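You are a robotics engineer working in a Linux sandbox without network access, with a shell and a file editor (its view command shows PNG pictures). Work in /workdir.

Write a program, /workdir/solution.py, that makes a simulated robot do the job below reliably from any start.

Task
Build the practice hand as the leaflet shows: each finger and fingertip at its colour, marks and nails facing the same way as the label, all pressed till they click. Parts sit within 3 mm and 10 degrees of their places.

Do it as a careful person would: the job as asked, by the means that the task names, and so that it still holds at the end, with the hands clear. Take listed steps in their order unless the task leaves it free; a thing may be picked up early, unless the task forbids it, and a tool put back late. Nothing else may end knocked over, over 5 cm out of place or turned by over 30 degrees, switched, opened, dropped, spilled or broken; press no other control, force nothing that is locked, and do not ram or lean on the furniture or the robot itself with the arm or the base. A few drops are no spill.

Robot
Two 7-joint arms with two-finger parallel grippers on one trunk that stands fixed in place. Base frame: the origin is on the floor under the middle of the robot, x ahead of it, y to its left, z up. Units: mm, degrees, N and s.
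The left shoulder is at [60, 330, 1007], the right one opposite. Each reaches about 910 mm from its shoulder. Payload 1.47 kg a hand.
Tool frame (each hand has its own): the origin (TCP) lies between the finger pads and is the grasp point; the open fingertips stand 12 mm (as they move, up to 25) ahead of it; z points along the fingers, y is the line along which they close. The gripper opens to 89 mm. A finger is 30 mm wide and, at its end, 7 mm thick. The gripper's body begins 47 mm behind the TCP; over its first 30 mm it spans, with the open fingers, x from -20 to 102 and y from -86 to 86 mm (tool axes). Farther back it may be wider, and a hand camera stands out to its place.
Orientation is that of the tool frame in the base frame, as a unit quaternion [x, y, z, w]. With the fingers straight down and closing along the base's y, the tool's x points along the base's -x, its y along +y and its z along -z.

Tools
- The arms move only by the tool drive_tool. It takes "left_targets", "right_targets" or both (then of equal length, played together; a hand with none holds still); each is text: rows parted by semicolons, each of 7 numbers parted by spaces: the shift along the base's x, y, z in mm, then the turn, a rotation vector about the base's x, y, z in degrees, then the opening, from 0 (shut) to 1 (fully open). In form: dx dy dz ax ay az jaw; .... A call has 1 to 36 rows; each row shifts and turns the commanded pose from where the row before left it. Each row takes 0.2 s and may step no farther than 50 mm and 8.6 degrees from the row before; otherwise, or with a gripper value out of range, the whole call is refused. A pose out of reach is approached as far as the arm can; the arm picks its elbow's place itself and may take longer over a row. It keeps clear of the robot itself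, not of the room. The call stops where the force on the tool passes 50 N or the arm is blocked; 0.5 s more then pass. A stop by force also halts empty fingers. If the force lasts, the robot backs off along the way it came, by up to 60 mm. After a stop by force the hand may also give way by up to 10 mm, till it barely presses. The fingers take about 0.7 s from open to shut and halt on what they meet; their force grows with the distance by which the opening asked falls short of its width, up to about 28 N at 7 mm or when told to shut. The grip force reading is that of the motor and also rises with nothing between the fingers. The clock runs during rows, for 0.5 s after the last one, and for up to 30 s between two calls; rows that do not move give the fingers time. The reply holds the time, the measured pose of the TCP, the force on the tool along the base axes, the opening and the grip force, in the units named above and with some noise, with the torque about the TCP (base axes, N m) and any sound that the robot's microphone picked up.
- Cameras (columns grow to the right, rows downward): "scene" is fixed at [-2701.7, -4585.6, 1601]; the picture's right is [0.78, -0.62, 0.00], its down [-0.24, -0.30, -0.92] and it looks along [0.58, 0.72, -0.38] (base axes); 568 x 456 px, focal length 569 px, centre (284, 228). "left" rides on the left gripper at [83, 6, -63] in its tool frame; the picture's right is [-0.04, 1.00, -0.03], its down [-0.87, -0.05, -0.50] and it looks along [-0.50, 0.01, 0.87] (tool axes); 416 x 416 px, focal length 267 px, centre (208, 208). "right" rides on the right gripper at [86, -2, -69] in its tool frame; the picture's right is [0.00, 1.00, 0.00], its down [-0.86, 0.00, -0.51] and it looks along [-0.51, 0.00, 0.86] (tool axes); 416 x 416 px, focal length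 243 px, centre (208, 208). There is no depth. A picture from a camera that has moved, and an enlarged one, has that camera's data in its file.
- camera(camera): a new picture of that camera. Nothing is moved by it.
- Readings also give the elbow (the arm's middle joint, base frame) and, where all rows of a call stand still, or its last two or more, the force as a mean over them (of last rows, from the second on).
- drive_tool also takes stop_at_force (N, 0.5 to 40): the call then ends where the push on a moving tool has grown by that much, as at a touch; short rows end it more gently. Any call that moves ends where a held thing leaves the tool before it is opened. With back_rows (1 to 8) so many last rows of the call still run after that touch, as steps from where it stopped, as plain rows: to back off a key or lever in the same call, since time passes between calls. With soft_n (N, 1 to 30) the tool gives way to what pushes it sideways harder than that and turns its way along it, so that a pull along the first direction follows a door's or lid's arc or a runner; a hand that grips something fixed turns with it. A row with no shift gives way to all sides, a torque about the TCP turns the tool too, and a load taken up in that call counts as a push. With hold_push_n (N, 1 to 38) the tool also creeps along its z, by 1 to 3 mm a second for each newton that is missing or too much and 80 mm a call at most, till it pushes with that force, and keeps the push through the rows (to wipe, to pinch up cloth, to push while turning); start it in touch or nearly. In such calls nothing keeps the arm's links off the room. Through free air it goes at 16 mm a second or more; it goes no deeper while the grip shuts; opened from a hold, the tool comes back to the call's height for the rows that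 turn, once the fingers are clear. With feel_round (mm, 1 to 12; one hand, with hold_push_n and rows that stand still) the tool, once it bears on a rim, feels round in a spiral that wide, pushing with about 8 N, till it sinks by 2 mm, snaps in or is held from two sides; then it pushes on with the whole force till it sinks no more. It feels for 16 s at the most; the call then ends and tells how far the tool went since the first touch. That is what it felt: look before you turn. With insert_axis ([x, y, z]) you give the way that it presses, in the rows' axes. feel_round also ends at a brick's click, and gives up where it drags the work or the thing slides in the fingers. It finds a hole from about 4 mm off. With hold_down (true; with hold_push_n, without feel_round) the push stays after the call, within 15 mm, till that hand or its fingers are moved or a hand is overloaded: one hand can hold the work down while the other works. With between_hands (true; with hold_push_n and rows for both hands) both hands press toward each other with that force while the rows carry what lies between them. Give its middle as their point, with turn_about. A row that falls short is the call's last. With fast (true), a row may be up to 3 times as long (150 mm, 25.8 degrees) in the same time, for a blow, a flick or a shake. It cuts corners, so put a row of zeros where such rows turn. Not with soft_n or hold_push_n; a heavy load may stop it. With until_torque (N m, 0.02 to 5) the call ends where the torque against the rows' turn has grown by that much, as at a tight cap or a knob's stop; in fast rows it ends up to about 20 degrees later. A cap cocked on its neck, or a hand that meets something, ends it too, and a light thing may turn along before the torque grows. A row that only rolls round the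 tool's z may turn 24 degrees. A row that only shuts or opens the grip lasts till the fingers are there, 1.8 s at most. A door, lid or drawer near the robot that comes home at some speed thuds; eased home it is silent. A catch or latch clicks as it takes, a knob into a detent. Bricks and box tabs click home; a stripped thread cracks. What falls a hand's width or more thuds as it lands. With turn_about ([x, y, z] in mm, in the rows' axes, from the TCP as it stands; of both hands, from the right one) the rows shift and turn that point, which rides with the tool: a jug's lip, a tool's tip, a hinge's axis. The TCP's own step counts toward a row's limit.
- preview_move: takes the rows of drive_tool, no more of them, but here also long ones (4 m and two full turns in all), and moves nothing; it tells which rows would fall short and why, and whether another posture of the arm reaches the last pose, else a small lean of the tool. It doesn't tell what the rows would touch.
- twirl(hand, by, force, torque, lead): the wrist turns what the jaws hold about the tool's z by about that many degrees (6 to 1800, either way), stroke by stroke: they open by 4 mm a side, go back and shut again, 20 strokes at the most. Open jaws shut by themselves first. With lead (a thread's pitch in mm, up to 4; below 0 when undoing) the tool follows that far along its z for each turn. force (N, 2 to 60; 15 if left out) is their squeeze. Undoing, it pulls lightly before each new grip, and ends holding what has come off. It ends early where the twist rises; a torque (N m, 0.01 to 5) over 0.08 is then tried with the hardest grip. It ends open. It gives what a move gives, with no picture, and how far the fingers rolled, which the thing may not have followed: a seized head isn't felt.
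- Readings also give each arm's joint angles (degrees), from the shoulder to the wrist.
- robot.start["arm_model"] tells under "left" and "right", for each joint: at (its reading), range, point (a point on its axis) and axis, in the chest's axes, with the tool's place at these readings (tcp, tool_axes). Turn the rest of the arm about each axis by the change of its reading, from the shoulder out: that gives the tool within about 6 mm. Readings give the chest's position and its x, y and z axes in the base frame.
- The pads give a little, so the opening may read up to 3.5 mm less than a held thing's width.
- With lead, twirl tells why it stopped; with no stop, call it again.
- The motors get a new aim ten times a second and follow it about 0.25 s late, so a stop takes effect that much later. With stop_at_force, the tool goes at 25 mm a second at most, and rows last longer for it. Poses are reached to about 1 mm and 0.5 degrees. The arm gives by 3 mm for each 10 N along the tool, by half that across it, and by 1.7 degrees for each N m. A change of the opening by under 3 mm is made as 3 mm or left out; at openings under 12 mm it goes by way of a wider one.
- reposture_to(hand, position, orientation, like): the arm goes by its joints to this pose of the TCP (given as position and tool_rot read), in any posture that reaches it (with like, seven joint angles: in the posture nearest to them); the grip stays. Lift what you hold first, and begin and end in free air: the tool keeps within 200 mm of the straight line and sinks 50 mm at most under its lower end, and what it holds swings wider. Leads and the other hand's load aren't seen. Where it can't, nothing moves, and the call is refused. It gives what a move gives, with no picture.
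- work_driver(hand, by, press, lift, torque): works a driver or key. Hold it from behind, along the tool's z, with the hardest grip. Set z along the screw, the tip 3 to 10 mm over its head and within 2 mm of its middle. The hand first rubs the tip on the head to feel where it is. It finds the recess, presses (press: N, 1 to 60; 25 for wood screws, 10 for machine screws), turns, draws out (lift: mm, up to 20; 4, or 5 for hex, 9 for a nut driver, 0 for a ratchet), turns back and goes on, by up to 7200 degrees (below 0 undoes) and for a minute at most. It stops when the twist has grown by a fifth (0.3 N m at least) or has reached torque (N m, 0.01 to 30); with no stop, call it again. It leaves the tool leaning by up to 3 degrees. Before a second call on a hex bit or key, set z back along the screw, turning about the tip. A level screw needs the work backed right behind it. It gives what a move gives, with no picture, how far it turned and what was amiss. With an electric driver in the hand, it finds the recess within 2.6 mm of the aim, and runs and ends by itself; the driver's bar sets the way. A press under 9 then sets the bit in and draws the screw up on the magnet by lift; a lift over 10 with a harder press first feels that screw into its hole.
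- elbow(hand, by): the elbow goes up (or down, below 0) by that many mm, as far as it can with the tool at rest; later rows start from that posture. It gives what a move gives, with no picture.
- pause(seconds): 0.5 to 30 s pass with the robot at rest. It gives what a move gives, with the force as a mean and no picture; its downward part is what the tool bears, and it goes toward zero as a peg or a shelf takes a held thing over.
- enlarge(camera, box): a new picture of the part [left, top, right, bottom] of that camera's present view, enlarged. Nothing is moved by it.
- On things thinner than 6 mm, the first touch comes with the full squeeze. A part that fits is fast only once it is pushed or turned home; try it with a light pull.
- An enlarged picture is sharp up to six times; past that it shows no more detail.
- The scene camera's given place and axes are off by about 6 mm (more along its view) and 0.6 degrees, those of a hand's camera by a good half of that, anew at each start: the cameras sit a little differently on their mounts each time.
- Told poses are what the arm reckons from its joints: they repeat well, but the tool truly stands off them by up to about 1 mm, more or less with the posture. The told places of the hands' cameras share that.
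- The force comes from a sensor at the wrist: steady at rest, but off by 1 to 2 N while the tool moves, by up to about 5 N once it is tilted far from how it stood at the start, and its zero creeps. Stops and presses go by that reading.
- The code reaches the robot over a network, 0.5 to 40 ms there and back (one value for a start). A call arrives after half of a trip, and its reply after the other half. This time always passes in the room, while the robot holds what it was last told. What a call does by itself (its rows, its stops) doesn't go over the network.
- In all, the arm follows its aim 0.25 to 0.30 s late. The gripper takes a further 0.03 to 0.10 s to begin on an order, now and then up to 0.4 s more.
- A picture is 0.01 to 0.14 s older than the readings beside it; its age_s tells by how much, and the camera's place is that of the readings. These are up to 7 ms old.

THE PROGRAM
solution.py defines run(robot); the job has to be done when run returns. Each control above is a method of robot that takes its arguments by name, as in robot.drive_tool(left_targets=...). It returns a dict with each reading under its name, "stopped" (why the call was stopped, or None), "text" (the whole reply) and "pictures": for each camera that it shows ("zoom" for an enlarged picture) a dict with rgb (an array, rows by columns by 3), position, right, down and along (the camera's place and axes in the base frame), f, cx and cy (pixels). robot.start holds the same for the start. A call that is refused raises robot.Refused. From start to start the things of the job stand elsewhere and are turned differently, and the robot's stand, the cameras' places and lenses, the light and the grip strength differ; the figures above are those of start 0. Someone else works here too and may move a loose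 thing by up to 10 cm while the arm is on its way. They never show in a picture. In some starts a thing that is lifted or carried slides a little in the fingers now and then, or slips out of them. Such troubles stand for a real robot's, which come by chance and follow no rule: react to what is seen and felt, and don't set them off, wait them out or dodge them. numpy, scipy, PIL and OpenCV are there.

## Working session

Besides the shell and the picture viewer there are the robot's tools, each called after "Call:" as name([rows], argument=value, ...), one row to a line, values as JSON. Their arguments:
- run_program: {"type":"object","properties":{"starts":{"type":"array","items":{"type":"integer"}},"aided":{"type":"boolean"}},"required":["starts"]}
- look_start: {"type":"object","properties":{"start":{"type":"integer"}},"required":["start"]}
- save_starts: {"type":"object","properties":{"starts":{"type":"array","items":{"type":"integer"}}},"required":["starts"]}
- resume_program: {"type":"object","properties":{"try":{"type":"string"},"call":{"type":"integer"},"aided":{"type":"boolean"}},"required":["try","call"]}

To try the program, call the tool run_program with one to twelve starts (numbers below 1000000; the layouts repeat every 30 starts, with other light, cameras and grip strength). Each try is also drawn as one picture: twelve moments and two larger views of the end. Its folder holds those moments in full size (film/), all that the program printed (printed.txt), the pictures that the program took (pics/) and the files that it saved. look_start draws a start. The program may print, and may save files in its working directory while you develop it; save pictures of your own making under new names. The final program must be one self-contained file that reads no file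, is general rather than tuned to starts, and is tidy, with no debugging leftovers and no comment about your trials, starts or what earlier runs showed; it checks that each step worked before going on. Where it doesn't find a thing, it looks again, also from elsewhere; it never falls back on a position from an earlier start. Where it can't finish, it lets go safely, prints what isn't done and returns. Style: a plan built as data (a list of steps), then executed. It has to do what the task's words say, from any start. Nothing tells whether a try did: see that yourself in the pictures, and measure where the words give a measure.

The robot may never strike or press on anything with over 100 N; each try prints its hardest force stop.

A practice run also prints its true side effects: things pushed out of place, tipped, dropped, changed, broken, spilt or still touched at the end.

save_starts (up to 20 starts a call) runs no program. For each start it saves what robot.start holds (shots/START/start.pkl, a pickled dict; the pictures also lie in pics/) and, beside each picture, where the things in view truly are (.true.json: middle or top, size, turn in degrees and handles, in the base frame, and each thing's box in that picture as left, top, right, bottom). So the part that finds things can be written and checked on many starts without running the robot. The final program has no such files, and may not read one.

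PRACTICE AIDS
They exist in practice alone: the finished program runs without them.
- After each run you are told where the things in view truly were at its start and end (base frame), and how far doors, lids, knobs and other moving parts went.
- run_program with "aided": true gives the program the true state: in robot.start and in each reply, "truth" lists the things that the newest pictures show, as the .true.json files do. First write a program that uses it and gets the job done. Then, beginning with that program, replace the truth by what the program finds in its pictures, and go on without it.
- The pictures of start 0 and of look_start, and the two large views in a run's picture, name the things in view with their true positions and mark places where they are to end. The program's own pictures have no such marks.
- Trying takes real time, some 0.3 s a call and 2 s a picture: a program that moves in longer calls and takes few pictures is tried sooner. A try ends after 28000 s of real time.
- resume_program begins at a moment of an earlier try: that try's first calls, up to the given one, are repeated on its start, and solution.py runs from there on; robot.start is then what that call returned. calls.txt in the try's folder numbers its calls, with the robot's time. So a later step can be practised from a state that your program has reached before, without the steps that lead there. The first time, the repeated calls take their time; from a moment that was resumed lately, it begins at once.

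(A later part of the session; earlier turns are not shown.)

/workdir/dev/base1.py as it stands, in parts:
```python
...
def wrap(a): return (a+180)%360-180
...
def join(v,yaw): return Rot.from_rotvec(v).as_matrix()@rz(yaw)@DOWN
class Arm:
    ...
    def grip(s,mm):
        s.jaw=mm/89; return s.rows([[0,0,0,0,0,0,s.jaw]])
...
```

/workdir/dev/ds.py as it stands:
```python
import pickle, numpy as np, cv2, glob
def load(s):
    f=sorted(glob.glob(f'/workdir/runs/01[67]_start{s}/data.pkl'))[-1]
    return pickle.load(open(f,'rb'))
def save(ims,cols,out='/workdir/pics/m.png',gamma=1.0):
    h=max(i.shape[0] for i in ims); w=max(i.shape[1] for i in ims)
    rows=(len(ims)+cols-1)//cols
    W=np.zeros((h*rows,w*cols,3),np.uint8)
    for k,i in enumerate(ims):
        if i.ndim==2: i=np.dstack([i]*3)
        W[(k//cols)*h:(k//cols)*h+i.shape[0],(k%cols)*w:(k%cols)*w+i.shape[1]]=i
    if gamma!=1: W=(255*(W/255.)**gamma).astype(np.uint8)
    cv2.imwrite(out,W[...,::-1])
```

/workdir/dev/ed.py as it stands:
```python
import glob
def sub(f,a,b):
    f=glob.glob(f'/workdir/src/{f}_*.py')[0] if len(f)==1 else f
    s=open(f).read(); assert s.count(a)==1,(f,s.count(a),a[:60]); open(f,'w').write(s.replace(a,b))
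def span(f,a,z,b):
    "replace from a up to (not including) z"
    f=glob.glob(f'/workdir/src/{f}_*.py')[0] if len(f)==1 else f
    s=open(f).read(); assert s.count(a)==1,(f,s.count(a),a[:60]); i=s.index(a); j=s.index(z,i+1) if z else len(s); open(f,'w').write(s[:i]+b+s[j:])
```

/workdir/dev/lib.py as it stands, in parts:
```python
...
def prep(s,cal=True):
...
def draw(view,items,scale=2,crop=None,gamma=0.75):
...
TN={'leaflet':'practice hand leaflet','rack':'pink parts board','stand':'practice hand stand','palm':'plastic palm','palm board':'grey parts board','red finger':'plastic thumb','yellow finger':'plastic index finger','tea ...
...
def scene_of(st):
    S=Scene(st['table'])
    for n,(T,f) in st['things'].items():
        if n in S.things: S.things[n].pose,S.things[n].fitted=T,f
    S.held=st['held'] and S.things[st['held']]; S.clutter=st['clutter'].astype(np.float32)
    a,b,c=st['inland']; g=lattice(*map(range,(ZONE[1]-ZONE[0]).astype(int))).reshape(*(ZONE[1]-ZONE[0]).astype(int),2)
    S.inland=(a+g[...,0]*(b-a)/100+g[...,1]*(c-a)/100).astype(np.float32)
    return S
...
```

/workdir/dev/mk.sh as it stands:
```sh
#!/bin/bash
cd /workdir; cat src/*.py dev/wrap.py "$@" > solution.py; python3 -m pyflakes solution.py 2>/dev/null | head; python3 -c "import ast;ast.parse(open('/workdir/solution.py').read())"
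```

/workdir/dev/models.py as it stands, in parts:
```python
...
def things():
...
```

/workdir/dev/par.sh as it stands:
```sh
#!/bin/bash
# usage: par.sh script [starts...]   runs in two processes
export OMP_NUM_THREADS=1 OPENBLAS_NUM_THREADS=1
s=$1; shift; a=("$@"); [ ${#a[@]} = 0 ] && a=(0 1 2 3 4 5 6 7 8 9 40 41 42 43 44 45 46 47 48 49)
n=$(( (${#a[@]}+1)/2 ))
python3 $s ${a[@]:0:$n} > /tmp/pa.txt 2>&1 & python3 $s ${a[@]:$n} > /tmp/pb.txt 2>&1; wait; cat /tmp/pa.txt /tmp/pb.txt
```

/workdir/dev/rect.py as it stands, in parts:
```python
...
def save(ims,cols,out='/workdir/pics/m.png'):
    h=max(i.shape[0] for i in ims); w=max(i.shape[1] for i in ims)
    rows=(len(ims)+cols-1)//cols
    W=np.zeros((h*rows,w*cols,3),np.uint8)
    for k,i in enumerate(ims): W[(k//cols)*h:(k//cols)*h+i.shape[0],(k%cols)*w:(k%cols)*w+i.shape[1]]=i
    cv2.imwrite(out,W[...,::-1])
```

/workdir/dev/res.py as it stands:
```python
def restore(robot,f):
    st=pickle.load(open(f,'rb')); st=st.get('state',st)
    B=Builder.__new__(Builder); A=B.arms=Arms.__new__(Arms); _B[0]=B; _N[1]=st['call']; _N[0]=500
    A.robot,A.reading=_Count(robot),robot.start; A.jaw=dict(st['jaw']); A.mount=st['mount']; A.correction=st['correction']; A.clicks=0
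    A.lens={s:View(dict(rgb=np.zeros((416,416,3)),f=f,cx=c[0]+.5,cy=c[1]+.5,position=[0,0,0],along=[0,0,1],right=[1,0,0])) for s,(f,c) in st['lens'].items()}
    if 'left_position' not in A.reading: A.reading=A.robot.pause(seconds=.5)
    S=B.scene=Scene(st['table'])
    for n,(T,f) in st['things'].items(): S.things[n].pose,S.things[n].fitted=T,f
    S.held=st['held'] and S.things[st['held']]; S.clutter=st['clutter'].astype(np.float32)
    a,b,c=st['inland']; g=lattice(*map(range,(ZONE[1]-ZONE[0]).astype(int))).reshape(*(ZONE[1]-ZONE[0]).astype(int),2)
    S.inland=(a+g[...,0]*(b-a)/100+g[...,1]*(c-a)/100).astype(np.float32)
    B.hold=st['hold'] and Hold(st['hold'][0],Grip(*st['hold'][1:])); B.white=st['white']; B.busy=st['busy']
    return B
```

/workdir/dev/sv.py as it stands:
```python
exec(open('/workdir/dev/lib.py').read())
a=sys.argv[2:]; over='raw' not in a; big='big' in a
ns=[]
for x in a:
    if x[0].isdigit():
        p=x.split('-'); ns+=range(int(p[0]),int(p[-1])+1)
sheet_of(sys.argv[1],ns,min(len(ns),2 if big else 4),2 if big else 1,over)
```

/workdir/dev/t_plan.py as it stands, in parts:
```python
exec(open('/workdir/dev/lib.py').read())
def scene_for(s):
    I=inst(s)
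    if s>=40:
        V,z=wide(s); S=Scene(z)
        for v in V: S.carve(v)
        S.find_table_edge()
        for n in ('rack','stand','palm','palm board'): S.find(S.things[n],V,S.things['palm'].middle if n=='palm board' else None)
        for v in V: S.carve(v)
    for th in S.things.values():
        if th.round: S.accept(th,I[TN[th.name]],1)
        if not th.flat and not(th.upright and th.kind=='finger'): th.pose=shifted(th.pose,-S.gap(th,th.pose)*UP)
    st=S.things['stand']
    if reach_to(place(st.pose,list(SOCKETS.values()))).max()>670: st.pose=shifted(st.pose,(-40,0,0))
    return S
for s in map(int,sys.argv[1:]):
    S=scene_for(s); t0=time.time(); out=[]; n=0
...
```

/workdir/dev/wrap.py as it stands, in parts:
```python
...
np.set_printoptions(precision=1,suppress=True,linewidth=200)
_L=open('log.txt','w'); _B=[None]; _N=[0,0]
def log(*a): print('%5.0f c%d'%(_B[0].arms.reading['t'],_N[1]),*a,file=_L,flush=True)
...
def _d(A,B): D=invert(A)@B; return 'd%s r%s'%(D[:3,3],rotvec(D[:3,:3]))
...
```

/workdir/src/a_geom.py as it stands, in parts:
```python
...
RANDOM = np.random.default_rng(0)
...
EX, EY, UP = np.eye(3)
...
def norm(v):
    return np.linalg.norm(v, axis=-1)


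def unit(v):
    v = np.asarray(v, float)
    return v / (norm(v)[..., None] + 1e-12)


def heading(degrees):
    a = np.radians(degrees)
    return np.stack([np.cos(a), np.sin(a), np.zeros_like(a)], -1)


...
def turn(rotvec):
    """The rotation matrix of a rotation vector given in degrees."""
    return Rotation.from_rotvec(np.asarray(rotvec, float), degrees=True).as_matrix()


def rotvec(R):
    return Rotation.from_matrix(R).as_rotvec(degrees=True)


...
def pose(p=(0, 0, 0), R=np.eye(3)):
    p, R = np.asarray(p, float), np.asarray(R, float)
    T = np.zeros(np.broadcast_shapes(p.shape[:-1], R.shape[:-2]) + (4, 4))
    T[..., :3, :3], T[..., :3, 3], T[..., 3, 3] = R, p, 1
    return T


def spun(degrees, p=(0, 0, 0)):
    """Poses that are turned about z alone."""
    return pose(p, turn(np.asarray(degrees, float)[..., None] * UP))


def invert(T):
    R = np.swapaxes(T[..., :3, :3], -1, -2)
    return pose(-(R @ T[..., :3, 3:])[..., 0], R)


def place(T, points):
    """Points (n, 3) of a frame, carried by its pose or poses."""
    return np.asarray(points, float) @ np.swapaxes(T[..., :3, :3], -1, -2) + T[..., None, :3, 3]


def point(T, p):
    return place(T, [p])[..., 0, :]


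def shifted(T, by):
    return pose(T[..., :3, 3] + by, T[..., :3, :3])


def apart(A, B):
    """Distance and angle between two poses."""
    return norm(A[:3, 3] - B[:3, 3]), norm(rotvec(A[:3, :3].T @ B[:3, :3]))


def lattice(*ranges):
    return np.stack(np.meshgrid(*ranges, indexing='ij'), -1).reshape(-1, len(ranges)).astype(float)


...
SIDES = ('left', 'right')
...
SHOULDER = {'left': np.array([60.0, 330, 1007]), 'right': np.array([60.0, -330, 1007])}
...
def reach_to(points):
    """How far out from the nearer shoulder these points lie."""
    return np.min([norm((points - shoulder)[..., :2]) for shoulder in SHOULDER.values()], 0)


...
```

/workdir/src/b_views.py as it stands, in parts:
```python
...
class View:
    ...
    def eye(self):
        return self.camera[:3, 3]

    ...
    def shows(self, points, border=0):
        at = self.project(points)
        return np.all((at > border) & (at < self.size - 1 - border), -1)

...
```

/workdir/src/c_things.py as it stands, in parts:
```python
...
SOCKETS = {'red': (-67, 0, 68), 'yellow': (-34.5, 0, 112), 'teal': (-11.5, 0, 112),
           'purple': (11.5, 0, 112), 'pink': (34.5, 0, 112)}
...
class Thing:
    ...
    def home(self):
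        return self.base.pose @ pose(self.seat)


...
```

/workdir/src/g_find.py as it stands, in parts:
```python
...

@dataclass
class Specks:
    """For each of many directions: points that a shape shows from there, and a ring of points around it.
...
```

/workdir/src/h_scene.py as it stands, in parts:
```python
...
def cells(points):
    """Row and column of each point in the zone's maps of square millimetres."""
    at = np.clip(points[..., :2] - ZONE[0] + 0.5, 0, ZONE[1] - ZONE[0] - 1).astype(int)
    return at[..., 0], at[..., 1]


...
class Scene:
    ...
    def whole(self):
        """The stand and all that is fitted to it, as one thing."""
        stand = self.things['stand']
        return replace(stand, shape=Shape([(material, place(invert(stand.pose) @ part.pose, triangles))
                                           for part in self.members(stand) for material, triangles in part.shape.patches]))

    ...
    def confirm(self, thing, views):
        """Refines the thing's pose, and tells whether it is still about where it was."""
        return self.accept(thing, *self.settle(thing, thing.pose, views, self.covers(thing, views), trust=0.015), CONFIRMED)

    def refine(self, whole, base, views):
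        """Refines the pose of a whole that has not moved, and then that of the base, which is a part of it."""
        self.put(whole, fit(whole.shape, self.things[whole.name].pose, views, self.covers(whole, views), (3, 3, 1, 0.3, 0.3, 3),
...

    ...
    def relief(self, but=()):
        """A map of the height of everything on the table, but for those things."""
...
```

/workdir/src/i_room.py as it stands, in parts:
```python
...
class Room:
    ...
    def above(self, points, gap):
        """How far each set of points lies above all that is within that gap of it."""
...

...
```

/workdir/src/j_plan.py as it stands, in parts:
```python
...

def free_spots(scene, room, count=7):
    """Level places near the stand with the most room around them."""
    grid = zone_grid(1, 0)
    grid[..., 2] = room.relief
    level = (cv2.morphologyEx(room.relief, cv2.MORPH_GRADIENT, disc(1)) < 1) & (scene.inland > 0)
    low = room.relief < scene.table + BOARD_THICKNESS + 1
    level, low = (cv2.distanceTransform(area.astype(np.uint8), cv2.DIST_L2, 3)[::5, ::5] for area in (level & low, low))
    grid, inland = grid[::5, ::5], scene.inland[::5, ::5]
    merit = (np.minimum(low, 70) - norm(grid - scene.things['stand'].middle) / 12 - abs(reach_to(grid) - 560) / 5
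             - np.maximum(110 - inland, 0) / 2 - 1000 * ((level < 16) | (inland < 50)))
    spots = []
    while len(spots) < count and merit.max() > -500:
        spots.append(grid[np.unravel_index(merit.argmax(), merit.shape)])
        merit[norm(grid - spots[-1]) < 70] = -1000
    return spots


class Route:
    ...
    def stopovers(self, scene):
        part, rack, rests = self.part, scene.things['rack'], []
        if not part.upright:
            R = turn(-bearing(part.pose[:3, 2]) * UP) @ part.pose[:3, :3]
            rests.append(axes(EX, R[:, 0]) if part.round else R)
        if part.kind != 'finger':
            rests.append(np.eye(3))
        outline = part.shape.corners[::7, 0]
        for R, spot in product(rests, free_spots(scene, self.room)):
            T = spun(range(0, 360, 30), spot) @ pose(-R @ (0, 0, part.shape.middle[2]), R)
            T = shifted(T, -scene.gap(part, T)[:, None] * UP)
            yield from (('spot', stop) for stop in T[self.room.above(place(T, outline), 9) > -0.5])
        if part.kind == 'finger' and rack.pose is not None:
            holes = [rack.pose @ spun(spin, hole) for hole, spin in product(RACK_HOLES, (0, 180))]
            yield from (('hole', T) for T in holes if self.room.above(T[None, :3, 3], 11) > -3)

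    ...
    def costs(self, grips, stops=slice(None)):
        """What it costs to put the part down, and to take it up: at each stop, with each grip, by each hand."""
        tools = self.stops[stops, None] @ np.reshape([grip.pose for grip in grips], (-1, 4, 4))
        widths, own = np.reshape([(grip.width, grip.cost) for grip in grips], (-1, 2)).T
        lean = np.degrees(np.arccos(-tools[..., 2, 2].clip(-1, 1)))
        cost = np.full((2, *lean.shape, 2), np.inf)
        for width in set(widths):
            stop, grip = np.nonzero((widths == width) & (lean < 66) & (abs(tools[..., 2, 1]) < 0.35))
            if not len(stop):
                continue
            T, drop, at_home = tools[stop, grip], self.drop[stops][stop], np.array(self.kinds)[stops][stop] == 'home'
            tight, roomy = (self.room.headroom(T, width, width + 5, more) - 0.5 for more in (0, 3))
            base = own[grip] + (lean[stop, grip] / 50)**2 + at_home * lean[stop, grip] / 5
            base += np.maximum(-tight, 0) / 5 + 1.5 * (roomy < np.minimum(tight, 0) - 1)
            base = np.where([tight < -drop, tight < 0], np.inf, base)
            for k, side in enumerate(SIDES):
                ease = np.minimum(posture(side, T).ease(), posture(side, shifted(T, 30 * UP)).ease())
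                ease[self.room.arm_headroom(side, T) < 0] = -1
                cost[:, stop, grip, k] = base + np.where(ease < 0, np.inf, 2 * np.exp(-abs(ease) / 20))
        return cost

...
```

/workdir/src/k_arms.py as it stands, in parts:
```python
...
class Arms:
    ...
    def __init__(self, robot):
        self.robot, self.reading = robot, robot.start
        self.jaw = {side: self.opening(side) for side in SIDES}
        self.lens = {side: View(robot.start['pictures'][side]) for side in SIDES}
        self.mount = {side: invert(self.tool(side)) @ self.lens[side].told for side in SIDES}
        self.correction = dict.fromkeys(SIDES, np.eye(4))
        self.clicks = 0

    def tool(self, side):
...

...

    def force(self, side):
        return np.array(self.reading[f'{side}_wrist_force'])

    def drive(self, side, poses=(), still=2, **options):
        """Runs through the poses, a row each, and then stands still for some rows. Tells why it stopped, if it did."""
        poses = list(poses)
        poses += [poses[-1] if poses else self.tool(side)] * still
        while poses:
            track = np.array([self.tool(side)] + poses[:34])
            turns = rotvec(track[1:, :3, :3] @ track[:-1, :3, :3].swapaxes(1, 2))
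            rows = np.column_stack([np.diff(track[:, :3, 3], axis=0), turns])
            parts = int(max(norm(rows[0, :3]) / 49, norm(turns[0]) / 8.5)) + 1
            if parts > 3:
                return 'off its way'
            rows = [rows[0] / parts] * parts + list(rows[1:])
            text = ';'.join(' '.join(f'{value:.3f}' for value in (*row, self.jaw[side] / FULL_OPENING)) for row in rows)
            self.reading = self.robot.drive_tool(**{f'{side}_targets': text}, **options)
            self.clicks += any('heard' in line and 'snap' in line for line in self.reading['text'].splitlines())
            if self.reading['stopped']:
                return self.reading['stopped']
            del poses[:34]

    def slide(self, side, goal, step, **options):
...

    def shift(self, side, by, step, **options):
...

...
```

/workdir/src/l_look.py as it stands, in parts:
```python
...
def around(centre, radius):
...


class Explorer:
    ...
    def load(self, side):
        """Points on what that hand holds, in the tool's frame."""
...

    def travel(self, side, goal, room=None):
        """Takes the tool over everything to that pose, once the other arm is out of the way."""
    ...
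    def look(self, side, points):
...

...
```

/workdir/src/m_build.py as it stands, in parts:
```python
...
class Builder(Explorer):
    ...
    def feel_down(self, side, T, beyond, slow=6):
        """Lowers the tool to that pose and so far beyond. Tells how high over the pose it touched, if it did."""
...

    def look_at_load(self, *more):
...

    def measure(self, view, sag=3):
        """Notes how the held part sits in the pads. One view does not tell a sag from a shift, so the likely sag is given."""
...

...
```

```bash
cd /workdir && export OMP_NUM_THREADS=1 OPENBLAS_NUM_THREADS=1 && cut -c1-120 runs/022_start61/log.txt | grep -v feel; python3 dev/sv.py 022_ 503 504 big
```

```text
 1019 c424   inhand v501 0.50 d[ 0.2 -0.1  0. ] r[-0.9 -0.3 -0.5]
 1024 c426   see v502 stand 0.50  d[ 0.9 -0.3  0.1] r[ 0.  -0.  -0.3]
 1026 c428   inhand v503 0.44 d[-0.  -0.  -0.1] r[-0.1  0.3  0.4]
 1026 c428   refine teal finger d[-0.2  0.6  0.3] r[0.2 0.  0.6]
 1034 c431   push 7  moved [ 0.3  0.3 -2.6] 0.3deg F [-0.6  0.2  6.2] op 16.8
 1043 c435   push 7  moved [ 0.1 -0.5 -0.3] 1.1deg F [-1.4  0.4  7.3] op 16.8
 1051 c439   push 7  moved [ 0.1 -0.1 -0.1] 0.5deg F [-0.9 -0.4  7.9] op 16.8
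 1060 c443   push 7  moved [-0.4 -0.3 -0.5] 0.1deg F [-0.6 -0.9  7.7] op 16.8
 1069 c447   push 7  moved [-0.3  0.1 -0.4] 0.9deg F [ 0.5 -0.2  6.2] op 16.8
 1092 c451   push 8  moved [-0.1 -1.3 -4.8] 1.4deg F [5.  3.5 7.5] op 16.8
 1115 c455   push 8  moved [ 2.5  2.  -4. ] 0.8deg F [-5.8 -0.9  9.9] op 16.8
 1138 c459   push 8  moved [ 7.6 -0.9 -4.7] 0.6deg F [-4.6  0.8  7.5] op 16.8
 1161 c463   push 8  moved [-0.3  1.6 -0.9] 2.1deg F [ 2.2 -3.7  7.2] op 16.8
 1170 c467   push 7  moved [-0.1  0.5 -2.1] 1.0deg F [0.  0.  6.3] op 16.8
 1170 c468    ! ['heard: snap']
 1173 c468   push 16  moved [-0.1 -0.1 -5.5] 0.6deg F [-1.7  1.  16.3] op 16.8
```

View /workdir/pics/m.png

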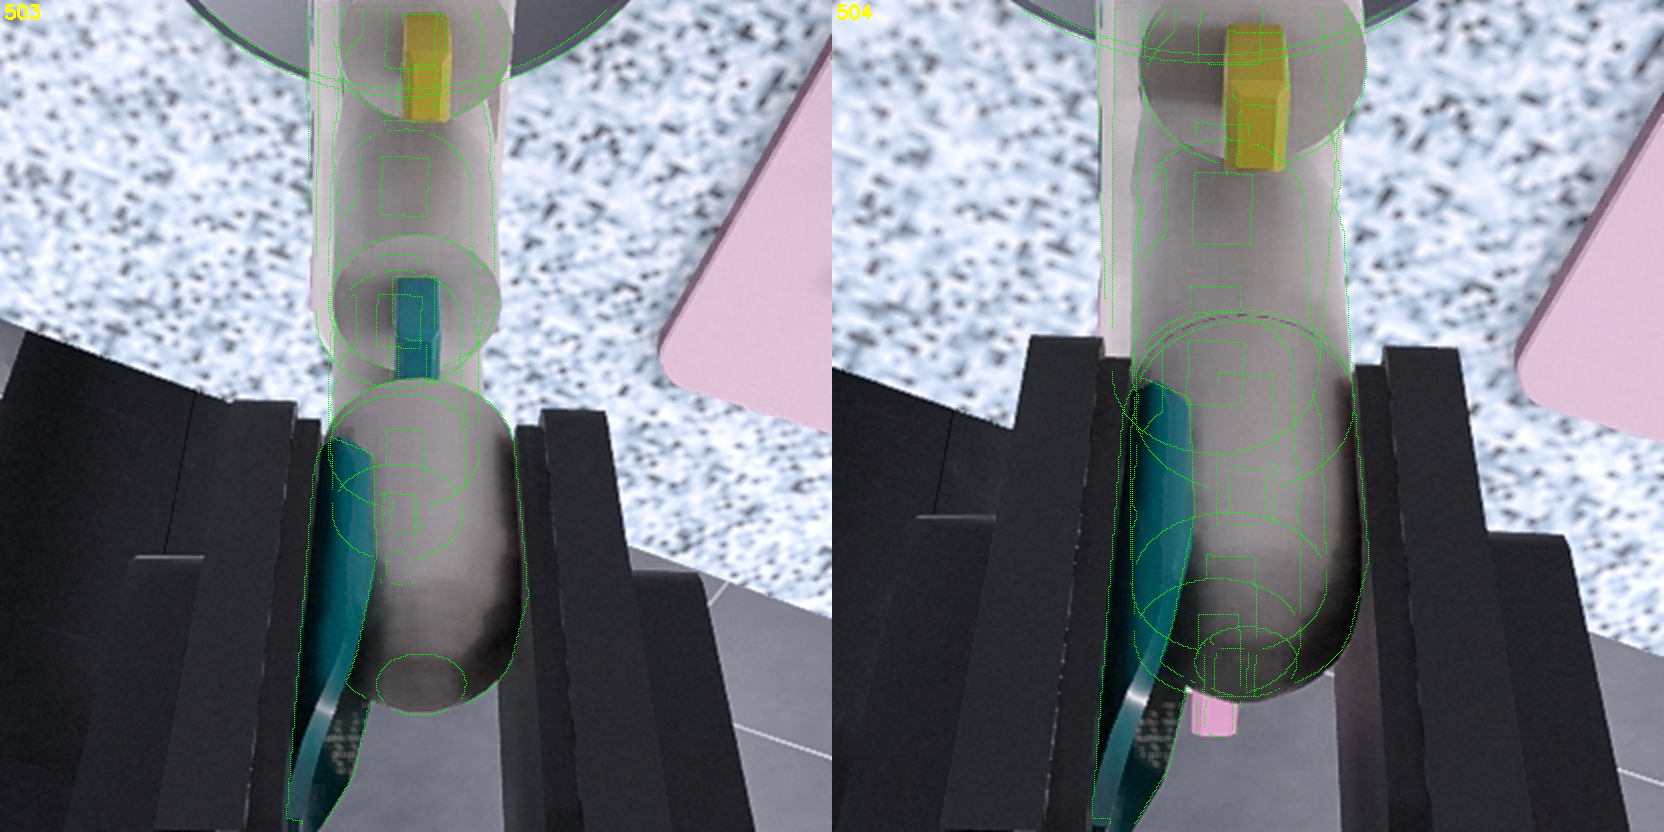

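```bash
cd /workdir && cat > /tmp/x.py <<'EOF'
def _run(robot):
    B=restore(robot,'/workdir/runs/021_start61/v105.pkl'); arms,scene,hold,part=B.arms,B.scene,B.hold,B.scene.held; side=hold.side; base=part.base
    B.measure(B.look_at_load(),.6)
    at=lambda h,by=np.eye(4): shifted(part.home@by@hold.grip.pose,h*UP)
    B.travel(side,at(70)); afar=B.look(side,around(part.home[:3,3],110)); W=scene.whole(); scene.confirm(W,[afar])
    np.set_printoptions(precision=2)
    for k in range(5):
        arms.slide(side,shifted(at(80),RANDOM.normal(size=3)*15),10); out=[]
        for h,st in ((45,3),(37,1.5),(37,1.5),(37,1.5),(34,1),(24,1.5)):
            arms.slide(side,at(h),st,stop_at_force=6); out.append((arms.tool(side)-at(h))[:3,3])
        print(*out)
    B.travel(side,at(21)); near=B.look_at_load(around(part.home[:3,3],30)); B.measure(near); scene.refine(W,base,[near,afar])
    for off,spin in [((0,0),0),((1.5,0),0),((0,1.5),0),((-1.5,0),0),((0,-1.5),0),((0,0),8),((1,1),-6),((2.5,0),0)]:
        by=spun(spin,(*off,0)); arms.slide(side,at(14,by),3)
        t=B.feel_down(side,at(0,by),beyond=2,slow=30)
        k=np.arange(1,33); env=np.sin(np.pi*k/32)**.6
        arms.drive(side,at(t,by@spun(8*env*np.sin(k*np.pi/3.2),2.2*env[:,None]*heading(k*34.))),still=2,hold_push_n=4,insert_axis=[0,0,-1]); a=_d(part.home,arms.tool(side)@invert(hold.grip.pose))
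        arms.drive(side, still=14, hold_push_n=7, soft_n=1, insert_axis=[0, 0, -1])
        print(off,spin,'touch %.1f'%t,a,_d(part.home,arms.tool(side)@invert(hold.grip.pose)),arms.clicks)
        arms.shift(side,13*UP,3)
    B.measure(B.look_at_load(),.6)
EOF
dev/mk.sh dev/res.py /tmp/x.py
```

```text
(no output)
```

Call:
resume_program(try="021_start61", call=423, aided=true)

```text
start 61: the program ran to its end; ended at 1228 s after 81 calls; force stops 0; side effects: ph long tip is still touched; picture: runs/023_start61/film.png
truly, at the start (base frame, mm): practice hand stand middle [607.0, 75.0, 785.0], turned -157.0 degrees; plastic palm middle [572.0, 364.0, 784.0], turned -26.0 degrees; plastic thumb middle [515.0, -56.0, 776.0], turned 49.0 degrees; plastic index finger middle [657.0, -77.0, 776.0], turned -9.0 degrees; plastic long finger middle [643.0, -268.0, 809.0], turned -85.0 degrees; plastic ring finger middle [630.0, -119.0, 806.0], turned -92.0 degrees; plastic little finger middle [664.0, -154.0, 776.0], turned -151.0 degrees; red fingertip middle [583.0, -125.0, 776.0], turned 158.0 degrees; yellow fingertip middle [577.0, -291.0, 776.0], turned -130.0 degrees; teal fingertip middle [608.0, -264.0, 776.0], turned 124.0 degrees; purple fingertip middle [594.0, -85.0, 776.0], turned -1.0 degrees; pink fingertip middle [475.0, -227.0, 770.0], turned -177.0 degrees; pink parts board middle [594.0, -172.0, 771.0], turned -85.0 degrees; cotton pad middle [774.0, -314.0, 765.0], its own corners [[739.0, -292.0, 765.0], [749.0, -341.0, 765.0], [810.0, -336.0, 765.0], [799.0, -287.0, 765.0]], 100% lying open; cotton pad middle [774.0, -245.0, 765.0], its own corners [[743.0, -217.0, 765.0], [744.0, -266.0, 765.0], [805.0, -273.0,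 765.0], [803.0, -223.0, 765.0]], 100% lying open; instrument tray middle [722.0, -483.0, 777.0], turned -36.0 degrees
truly, at the end (base frame, mm): practice hand stand middle [609.0, 76.0, 785.0], turned -158.0 degrees; plastic palm middle [623.0, 82.0, 842.0], turned -158.0 degrees; plastic long finger middle [619.0, 80.0, 926.0], turned -158.0 degrees; plastic ring finger middle [598.0, 71.0, 923.0], turned -157.0 degrees; teal fingertip middle [615.0, 79.0, 992.0], turned -159.0 degrees; pink fingertip middle [475.0, -227.0, 770.0], turned -177.0 degrees; grey parts board middle [619.0, 307.0, 771.0], turned -88.0 degrees; pink parts board middle [594.0, -172.0, 771.0], turned -85.0 degrees
[-0.82  0.81  0.29] [-0.82  0.51 -0.41] [ 0.18  0.01 -0.61] [0.28 0.01 0.39] [-0.32 -0.59  1.09] [-0.02  0.61 -1.31]
[-0.22  0.31  0.29] [-0.22 -0.29  0.19] [-0.32 -0.39 -0.71] [-0.02  0.51  0.29] [0.08 0.31 0.19] [ 0.38 -0.49 -0.61]
[-0.12  0.01  0.59] [-0.32 -0.09  0.89] [-0.32 -0.09 -0.31] [ 0.18  0.01 -0.21] [ 0.48  0.01 -0.21] [-0.82  0.21  0.39]
[0.58 0.41 0.19] [-0.72 -0.29 -0.11] [ 0.48 -0.39 -0.01] [-0.02  1.01 -0.51] [-0.22 -0.79  0.39] [ 0.38  0.21 -0.41]
[ 0.88 -0.39  0.29] [-0.52  0.01  0.09] [ 0.28 -0.49  0.09] [-0.52  0.81  0.09] [ 0.38  0.31 -0.71] [-0.72 -0.49  0.69]
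(0, 0) 0 touch 6.7 d[-0.15  0.    6.21] r[ 0.07 -0.05 -0.1 ] d[-0.25 -0.08  6.03] r[ 0.09  0.06 -0.1 ] 0
(1.5, 0) 0 touch 8.3 d[ 0.5  -0.52  6.81] r[ 0.06 -0.05  0.04] d[ 0.12 -0.26  6.23] r[0.09 0.06 0.04] 0
(0, 1.5) 0 touch 8.5 d[-1.07  0.58  6.15] r[-0.11  0.22  0.04] d[-1.71  0.33  4.95] r[ 0.14  0.29 -0.09] 0
(-1.5, 0) 0 touch 6.4 d[-2.22 -0.18  5.76] r[-0.2   0.35  0.04] d[-2.18 -0.05  5.69] r[-0.04  0.56  0.04] 0
(0, -1.5) 0 touch 8.1 d[-0.53 -1.49  8.16] r[0.02 0.31 0.15] d[-1.29 -0.62  7.37] r[0.04 0.42 0.15] 0
(0, 0) 8 touch 8.8 d[-1.06 -0.73  7.75] r[0.03 0.24 8.08] d[-1.53 -0.41  7.26] r[0.05 0.35 7.94] 0
(1, 1) -6 touch 8.7 d[0.58 0.58 8.58] r[-0.1   0.5  -5.69] d[0.63 0.59 8.53] r[ 0.08  0.81 -5.69] 0
(2.5, 0) 0 touch 8.6 d[ 1.65 -0.33  8.86] r[-0.09  0.33  0.15] d[ 1.64 -0.37  8.77] r[0.27 0.37 0.04] 0
real 218s cpu 2s
```

```bash
cd /workdir && cat > /tmp/x.py <<'EOF'
def _run(robot):
    B=restore(robot,'/workdir/runs/021_start61/v105.pkl'); arms=B.arms; side='left'
    arms.shift(side,120*UP,20); np.set_printoptions(precision=1)
    T0=arms.tool(side); c=np.zeros(3)
    def go(name,d,n=3,**k):
        out=[]
        for i in range(4):
            e=np.array(d)*(-1)**i; c[:]+=e
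            arms.reading=robot.drive_tool(left_targets=';'.join(['%f %f %f 0 0 0 0'%tuple(e)]+['0 0 0 0 0 0 0']*n),**k); T=arms.tool(side)
            out.append('%s%s'%(T[:3,3]-T0[:3,3]-c,rotvec(T[:3,:3]@T0[:3,:3].T)))
        print(name,*out)
    go('zero',(0,0,0)); go('3mm',(0,0,3)); go('zero',(0,0,0)); go('.3mm',(.3,0,0)); go('3mm long',(0,0,3),12); go('stop',(0,0,3),stop_at_force=5); go('stop2',(0,0,3),2,stop_at_force=5);go('zero',(0,0,0)); go('soft',(0,0,3),soft_n=5);  go('push',(0,0,0),1,hold_push_n=3); go('push',(1,0,0),1,hold_push_n=3)
EOF
dev/mk.sh dev/res.py /tmp/x.py
```

```text
(no output)
```

Call:
resume_program(try="021_start61", call=423, aided=true)

```text
start 61: the program ran to its end; ended at 1083 s after 45 calls; force stops 0; side effects: ph long tip is still touched; picture: runs/024_start61/film.png
truly, at the start (base frame, mm): practice hand stand middle [607.0, 75.0, 785.0], turned -157.0 degrees; plastic palm middle [572.0, 364.0, 784.0], turned -26.0 degrees; plastic thumb middle [515.0, -56.0, 776.0], turned 49.0 degrees; plastic index finger middle [657.0, -77.0, 776.0], turned -9.0 degrees; plastic long finger middle [643.0, -268.0, 809.0], turned -85.0 degrees; plastic ring finger middle [630.0, -119.0, 806.0], turned -92.0 degrees; plastic little finger middle [664.0, -154.0, 776.0], turned -151.0 degrees; red fingertip middle [583.0, -125.0, 776.0], turned 158.0 degrees; yellow fingertip middle [577.0, -291.0, 776.0], turned -130.0 degrees; teal fingertip middle [608.0, -264.0, 776.0], turned 124.0 degrees; purple fingertip middle [594.0, -85.0, 776.0], turned -1.0 degrees; pink fingertip middle [475.0, -227.0, 770.0], turned -177.0 degrees; pink parts board middle [594.0, -172.0, 771.0], turned -85.0 degrees; cotton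 pad middle [774.0, -314.0, 765.0], its own corners [[739.0, -292.0, 765.0], [749.0, -341.0, 765.0], [810.0, -336.0, 765.0], [799.0, -287.0, 765.0]], 100% lying open; cotton pad middle [774.0, -245.0, 765.0], its own corners [[743.0, -217.0, 765.0], [744.0, -266.0, 765.0], [805.0, -273.0, 765.0], [803.0, -223.0, 765.0]], 100% lying open; instrument tray middle [722.0, -483.0, 777.0], turned -36.0 degrees
truly, at the end (base frame, mm): practice hand stand middle [607.0, 75.0, 785.0], turned -157.0 degrees; plastic palm middle [622.0, 81.0, 842.0], turned -157.0 degrees; teal fingertip middle [539.0, 265.0, 919.0], turned 179.0 degrees; pink fingertip middle [475.0, -227.0, 770.0], turned -177.0 degrees; grey parts board middle [619.0, 307.0, 771.0], turned -88.0 degrees; practice hand leaflet middle [580.0, 650.0, 894.0], turned -90.0 degrees
zero [-0.1  0.  -0.2][0. 0. 0.] [-0.1  0.  -0.2][0. 0. 0.] [-0.1  0.  -0.2][0. 0. 0.] [-0.1  0.  -0.2][0. 0. 0.]
3mm [ 0.1 -0.1 -0.2][0. 0. 0.] [ 0.2 -0.1 -0.7][0. 0. 0.] [ 0.1 -0.1 -0.4][0. 0. 0.] [ 0.   0.  -0.5][0. 0. 0.]
zero [ 0.   0.  -0.5][0. 0. 0.] [ 0.   0.  -0.5][0. 0. 0.] [ 0.   0.  -0.5][0. 0. 0.] [ 0.   0.  -0.5][0. 0. 0.]
.3mm [-0.3  0.  -0.5][0. 0. 0.] [ 0.   0.  -0.5][0. 0. 0.] [-0.3  0.  -0.5][0. 0. 0.] [ 0.   0.  -0.5][0. 0. 0.]
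3mm long [-0.2 -0.2 -0.4][0. 0. 0.] [-0.1 -0.4 -0.4][0. 0. 0.] [-0.2 -0.1 -0.4][0. 0. 0.] [-0.1 -0.3 -0.7][0. 0. 0.]
stop [ 0.  -0.2 -0.7][0. 0. 0.] [-0.1 -0.1 -0.2][0. 0. 0.] [ 0.  -0.2 -0.2][0. 0. 0.] [ 0.   0.  -0.1][0. 0. 0.]
stop2 [-0.1  0.   0. ][0. 0. 0.] [ 0.  -0.3 -0.2][0. 0. 0.] [-0.1 -0.2 -0.1][0. 0. 0.] [ 0.1 -0.2 -0.5][0. 0. 0.]
zero [ 0.2 -0.2 -0.4][0. 0. 0.] [ 0.2 -0.1 -0.4][0. 0. 0.] [ 0.2 -0.2 -0.4][0. 0. 0.] [ 0.2 -0.1 -0.4][0. 0. 0.]
soft [ 0.  -0.2 -0.1][0. 0. 0.] [-0.1 -0.1 -0.3][0. 0. 0.] [-0.2 -0.2 -0.3][0. 0. 0.] [ 0.  -0.2 -0.4][0. 0. 0.]
push [-0.1  0.  -2.6][0. 0. 0.] [-0.2 -0.1 -5.3][0. 0. 0.] [ 0.   0.  -7.9][0. 0. 0.] [ -0.2   0.  -11.3][0. 0. 0.]
push [  0.6  -0.4 -13.6][0. 0. 0.] [  0.1   0.2 -16. ][0. 0. 0.] [  0.3  -0.5 -18.7][0. 0. 0.] [  0.2  -0.7 -21.8][0. 0. 0.]
real 52s cpu 0s
```

```bash
cd /workdir && cat > /tmp/x.py <<'EOF'
def _run(robot):
    B=restore(robot,'/workdir/runs/021_start61/v105.pkl'); arms=B.arms; side='left'
    arms.shift(side,120*UP,20); np.set_printoptions(precision=2)
    T0=arms.tool(side); c=np.zeros(6)
    def go(name,d,n=2,m=1,**k):
        out=[]
        for i in range(10):
            e=np.array(d)*(-1)**i; c[:]+=e*m
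            arms.reading=robot.drive_tool(left_targets=';'.join(['%f %f %f %f %f %f 0'%tuple(e)]*m+['0 0 0 0 0 0 0']*n),**k); T=arms.tool(side)
            out.append(np.append(T[:3,3]-T0[:3,3],rotvec(T[:3,:3]@T0[:3,:3].T))-c)
        print(name,np.mean(out,0),np.std(out,0))
    go('1',(0,0,1,0,0,0)); go('4',(0,0,2,0,0,0),m=2); go('15',(0,0,1.5,0,0,0),m=10); go('60',(0,0,20,0,0,0),m=3); go('1+.2deg',(0,0,1,0,0,.2)); go('3deg',(0,0,0,0,0,3)); go('15+.2deg',(0,0,1.5,0,0,.02),m=10)
EOF
dev/mk.sh dev/res.py /tmp/x.py
```

```text
(no output)
```

Call:
resume_program(try="021_start61", call=423, aided=true)

```text
start 61: the program ran to its end; ended at 1142 s after 71 calls; force stops 0; side effects: ph long tip is still touched; picture: runs/025_start61/film.png
truly, at the start (base frame, mm): practice hand stand middle [607.0, 75.0, 785.0], turned -157.0 degrees; plastic palm middle [572.0, 364.0, 784.0], turned -26.0 degrees; plastic thumb middle [515.0, -56.0, 776.0], turned 49.0 degrees; plastic index finger middle [657.0, -77.0, 776.0], turned -9.0 degrees; plastic long finger middle [643.0, -268.0, 809.0], turned -85.0 degrees; plastic ring finger middle [630.0, -119.0, 806.0], turned -92.0 degrees; plastic little finger middle [664.0, -154.0, 776.0], turned -151.0 degrees; red fingertip middle [583.0, -125.0, 776.0], turned 158.0 degrees; yellow fingertip middle [577.0, -291.0, 776.0], turned -130.0 degrees; teal fingertip middle [608.0, -264.0, 776.0], turned 124.0 degrees; purple fingertip middle [594.0, -85.0, 776.0], turned -1.0 degrees; pink fingertip middle [475.0, -227.0, 770.0], turned -177.0 degrees; pink parts board middle [594.0, -172.0, 771.0], turned -85.0 degrees; cotton pad middle [774.0, -314.0, 765.0], its own corners [[739.0, -292.0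, 765.0], [749.0, -341.0, 765.0], [810.0, -336.0, 765.0], [799.0, -287.0, 765.0]], 100% lying open; cotton pad middle [774.0, -245.0, 765.0], its own corners [[743.0, -217.0, 765.0], [744.0, -266.0, 765.0], [805.0, -273.0, 765.0], [803.0, -223.0, 765.0]], 100% lying open; instrument tray middle [722.0, -483.0, 777.0], turned -36.0 degrees
truly, at the end (base frame, mm): practice hand stand middle [607.0, 75.0, 785.0], turned -157.0 degrees; plastic palm middle [622.0, 81.0, 842.0], turned -157.0 degrees; teal fingertip middle [539.0, 266.0, 939.0], turned 179.0 degrees; pink fingertip middle [475.0, -227.0, 770.0], turned -177.0 degrees; grey parts board middle [619.0, 307.0, 771.0], turned -88.0 degrees; practice hand leaflet middle [580.0, 650.0, 894.0], turned -90.0 degrees
1 [-0.04 -0.09 -0.25  0.    0.    0.  ] [0.11 0.16 0.16 0.   0.   0.  ]
4 [ 0.13 -0.23 -0.44  0.    0.    0.  ] [0.23 0.14 0.34 0.   0.   0.  ]
15 [ 0.15 -0.46 -0.41  0.    0.    0.  ] [0.25 0.16 0.25 0.   0.   0.  ]
60 [-0.07 -0.51 -0.49  0.    0.    0.  ] [0.24 0.16 0.21 0.   0.   0.  ]
1+.2deg [ 0.08 -0.45 -0.23  0.    0.   -0.1 ] [0.15 0.14 0.1  0.   0.   0.1 ]
3deg [ 0.03 -0.22 -0.51  0.02  0.01 -0.03] [0.25 0.26 0.13 0.07 0.01 0.14]
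15+.2deg [ 0.13 -0.4  -0.62 -0.   -0.02  0.05] [0.14 0.31 0.3  0.05 0.05 0.16]
real 114s cpu 0s
```

```bash
cd /workdir && export OMP_NUM_THREADS=1 OPENBLAS_NUM_THREADS=1 && cat > /tmp/e.py <<'EOF'
exec(open('/workdir/dev/ed.py').read())
sub('a','''def lattice(''','''def halfway(A, B):
    return pose((A + B)[:3, 3] / 2, A[:3, :3] @ turn(rotvec(A[:3, :3].T @ B[:3, :3]) / 2))


def lattice(''')
sub('k',"        self.clicks = 0\n","        self.aim, self.clicks = {side: self.tool(side) for side in SIDES}, 0\n")
span('k',"    def force(self","    def drive(",'''    def commanded(self, side):
        """The pose from which the next rows count. The tool comes to rest a little off it."""
        aim, tool = self.aim[side], self.tool(side)
        return halfway(aim, tool) if max(apart(aim, tool)) < 1.3 else tool

''')
sub('k',"poses[-1] if poses else self.tool(side)","poses[-1] if poses else self.commanded(side)")
sub('k',"track = np.array([self.tool(side)] + poses[:34])","track = np.array([self.commanded(side)] + poses[:34])")
sub('k',"            self.clicks +=","            self.aim[side] = track[-1]\n            self.clicks +=")
sub('j',"def free_spots(scene, room, count=7):\n    \"\"\"Level places near the stand with","def free_spots(scene, room, radius, count=7):\n    \"\"\"Places near the stand that are level within that radius and have")
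sub('j',"(level < 16)","(level < radius)")
sub('j',"free_spots(scene, self.room))","free_spots(scene, self.room, 42 if part.kind == 'palm' else 18))")
sub('j',"            base = np.where([tight < -drop","""            sights = point(T, EYE)[:, None] * SIGHT + self.stops[stops][stop, None, :3, 3] * (1 - SIGHT)
            base += 1.5 * (self.room.above(sights, 4) < -12)
            base = np.where([tight < -drop""")
sub('j',"@dataclass\nclass Grip:","EYE, SIGHT = (85, 0, -66), np.linspace(0.12, 0.8, 12)[:, None]\n\n\n@dataclass\nclass Grip:")
sub('/workdir/dev/t_plan.py',"I[TN[th.name]],1)","I[TN[th.name]],1,0)")
sub('/workdir/dev/t_plan.py',"def scene_for(s):\n","""def scene_for(s):
    f=f'/tmp/scene_{s}.pkl'
    if not os.path.exists(f):
        S=scene_new(s); pickle.dump(dict(table=S.table,things={n:(t.pose,t.fitted) for n,t in S.things.items()},held=None,clutter=S.clutter,inland=(S.inland[0,0],S.inland[100,0],S.inland[0,100])),open(f,'wb'))
    S=scene_of(pickle.load(open(f,'rb'))); st=S.things['stand']; r=reach_to(place(st.pose,list(SOCKETS.values()))); print(r.round(),end=' ')
    if r[1:].max()>665: st.pose=shifted(st.pose,(r[1:].max()-660)*unit((min(SHOULDER.values(),key=lambda p:norm(p-st.middle))-st.middle)*[1,1,0]))
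    return S
def scene_new(s):
""")
span('/workdir/dev/t_plan.py',"    st=S.things['stand']\n    if reach_to","    return S\nfor","")
sub('/workdir/dev/wrap.py',"_L=open(","Arms.force=lambda s,side: np.array(s.reading[side+'_wrist_force'])\n_L=open(")
EOF
python3 /tmp/e.py; timeout 575 dev/par.sh dev/t_plan.py 40 41 42 43 44 45 46 47 48 49 60 61
```

```text
[668. 684. 695. 708. 720.] 40 1.4s paP:l18>s18 l33>s60 l0>H0 teF:r20>H20 yeF:l10>H10 reF:r12>s12 r60>o30 r10>o10 l20>H20 piF:r40>o52 r10>H10 puF:r32>H32 teT:r0>s0 r60>s30 l0>H0 yeT:r60>s30 l0>H0 reT:l0>s0 l60>s30 l0>H0 piT:r60>s30 l0>H0 puT:r20>s19 l60>s30 l0>H0 
[452. 457. 461. 466. 473.] 41 1.5s paP:l1>H0 teF:l10>H10 yeF:l1>s0 r45>o45 l0>H0 reF:l3>s0 l53>o37 l0>H0 piF:r1>s0 r38>o52 l0>H0 puF:l0>H0 teT:l30>s60 l0>H0 yeT:l16>s1 l60>s30 l0>H0 reT:l1>H0 piT:l1>H0 puT:r60>s30 l0>H0 
[554. 567. 577. 588. 599.] 42 1.4s paP:l3>s3 l32>s60 l0>H0 teF:l0>H0 yeF:l20>s19 l45>o45 l0>H0 reF:r12>s12 r30>o60 l0>H0 piF:l53>o37 l0>H0 puF:l20>o20 l0>H0 teT:l61>s30 l0>H0 yeT:l53>s37 l0>H0 reT:l61>s30 l0>H0 piT:l60>s30 l0>H0 puT:l60>s30 l0>H0 
[640. 664. 665. 662. 660.] 43 1.5s paP:l0>H0 teF:r0>H0 yeF:r0>H0 reF:r30>o60 r0>H0 piF:r53>o37 r0>H0 puF:r0>H0 teT:r60>s30 r0>H0 yeT:r30>s60 r0>H0 reT:r10>H10 piT:r54>s37 r0>H0 puT:r61>s30 r0>H0 
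[670. 693. 710. 717. 716.] 44 1.4s paP:l19>s19 l34>s60 l0>H0 teF:r10>H10 yeF:l12>s12 r38>o52 r10>H10 reF:r39>o52 r10>H10 piF:r44>o45 r0>H0 puF:r10>H10 teT:l61>s30 l0>H0 yeT:l61>s30 l0>H0 reT:r53>s37 l0>H0 piT:r60>H30 puT:r53>s37 l0>H0 
[739. 707. 684. 661. 638.] 45 1.2s paP:l34>s60 l0>H0 teF:r20>H20 yeF:r15>s15 r30>o60 r10>o10 l10>H10 reF:NOWAY(27,5) piF:r12>s12 r60>H30 puF:r32>H32 teT:l61>s30 l0>H0 yeT:r30>s60 l0>H0 reT:NOWAY(127,0) piT:l20>s20 l60>s30 l0>H0 puT:l20>H20 
[568. 598. 620. 642. 664.] 46 1.2s paP:l34>s60 l0>H0 teF:l0>H0 yeF:l0>s0 l32>o60 l0>H0 reF:r31>o60 l0>H0 piF:l0>H0 puF:r20>o20 l0>H0 teT:l30>s60 l0>H0 yeT:l0>s0 l60>s30 l0>H0 reT:l10>H10 piT:l0>H0 puT:l60>s30 l0>H0 
[598. 590. 584. 580. 577.] 47 1.4s paP:l5>s5 l34>s60 l0>H0 teF:r0>H0 yeF:r1>s0 r38>o52 r0>H0 reF:r30>o60 r0>H0 piF:r19>s20 r38>o52 r10>H10 puF:r10>H10 teT:r20>s20 r60>s30 l0>H0 yeT:r0>s0 r60>s30 r0>H0 reT:r20>s20 r60>s30 r0>H0 piT:r20>s20 r60>s30 l0>H0 puT:r30>s60 l0>H0 
[621. 622. 623. 625. 628.] 48 1.3s paP:l33>s60 l0>H0 teF:r0>o0 l0>H0 yeF:r20>s20 l30>o60 l0>H0 reF:r54>o37 l0>H0 piF:r30>o60 l0>H0 puF:l0>H0 teT:l53>s37 l0>H0 yeT:l59>s30 l0>H0 reT:r54>s37 l0>H0 piT:l60>s30 l0>H0 puT:r54>s37 l0>H0 
[674. 686. 695. 705. 716.] 49 1.4s paP:l0>H0 teF:r10>o10 l10>H10 yeF:NOWAY(0,80) reF:r53>o37 r10>o10 l10>H10 piF:r30>s30 r60>o30 r10>H10 puF:l10>H10 teT:l59>s30 l0>H0 yeT:rE1>s0 l60>s30 l0>H0 reT:l60>s30 l0>H0 piT:r0>s0 r60>H30 puT:l59>s30 l0>H0 
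[596. 587. 582. 578. 575.] 60 1.3s paP:l34>s60 l0>H0 teF:r10>o10 l0>H0 yeF:NOWAY(0,92) reF:l0>s0 l60>o30 l0>H0 piF:l12>s12 l30>o60 l0>H0 puF:l0>H0 teT:r60>s30 l0>H0 yeT:r30>s60 l0>H0 reT:l10>s10 l0>H0 piT:l1>H0 puT:l54>s37 l0>H0 
[650. 627. 611. 596. 581.] 61 1.2s paP:l35>s60 l0>H0 teF:r10>H10 yeF:r32>s32 r32>o60 l0>H0 reF:l0>s0 r53>o37 l10>H10 piF:r31>o60 r0>H0 puF:r0>H0 teT:r30>s60 l0>H0 yeT:r60>s30 l0>H0 reT:r29>s60 l0>H0 piT:r60>s30 l0>H0 puT:rE1>s0 l60>s30 l0>H0 
```

```bash
cd /workdir && export OMP_NUM_THREADS=1 OPENBLAS_NUM_THREADS=1 && cat > /tmp/a.py <<'EOF'
exec(open('/workdir/dev/lib.py').read())
ims=[]
for s in (49,60):
    S=scene_of(pickle.load(open(f'/tmp/scene_{s}.pkl','rb'))); P=S.things['yellow finger']
    print(s,P.middle,reach_to(P.middle),(invert(S.things['rack'].pose)@P.pose)[:3,2:].T)
    h=S.relief()-S.table; i,j=cells(P.middle); h=h[i-104:i+104,j-104:j+104]
    ims.append(cv2.resize(cv2.applyColorMap((np.sqrt(h.clip(0,100)/100)*255).astype(np.uint8),cv2.COLORMAP_TURBO)[::-1,::-1,::-1],None,fx=2,fy=2,interpolation=0))
    tr,V,z=prep(s%60); V=[v for v in V if v.name=='board' and v.shows(P.middle,50)]
    ims+=[draw(v,[(P.shape,P.pose)],2,416) for v in V[:2]]
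save(ims,3)
EOF
python3 /tmp/a.py
```

```text
49 [763.36 -18.57 766.5 ] 769.2180478480245 [[   0.21    0.96   -0.19]
 [-102.12   74.14   17.39]]
60 [644.06  23.08 770.4 ] 659.7863889792724 [[   0.98   -0.2     0.01]
 [-116.54   16.77   15.12]]
```

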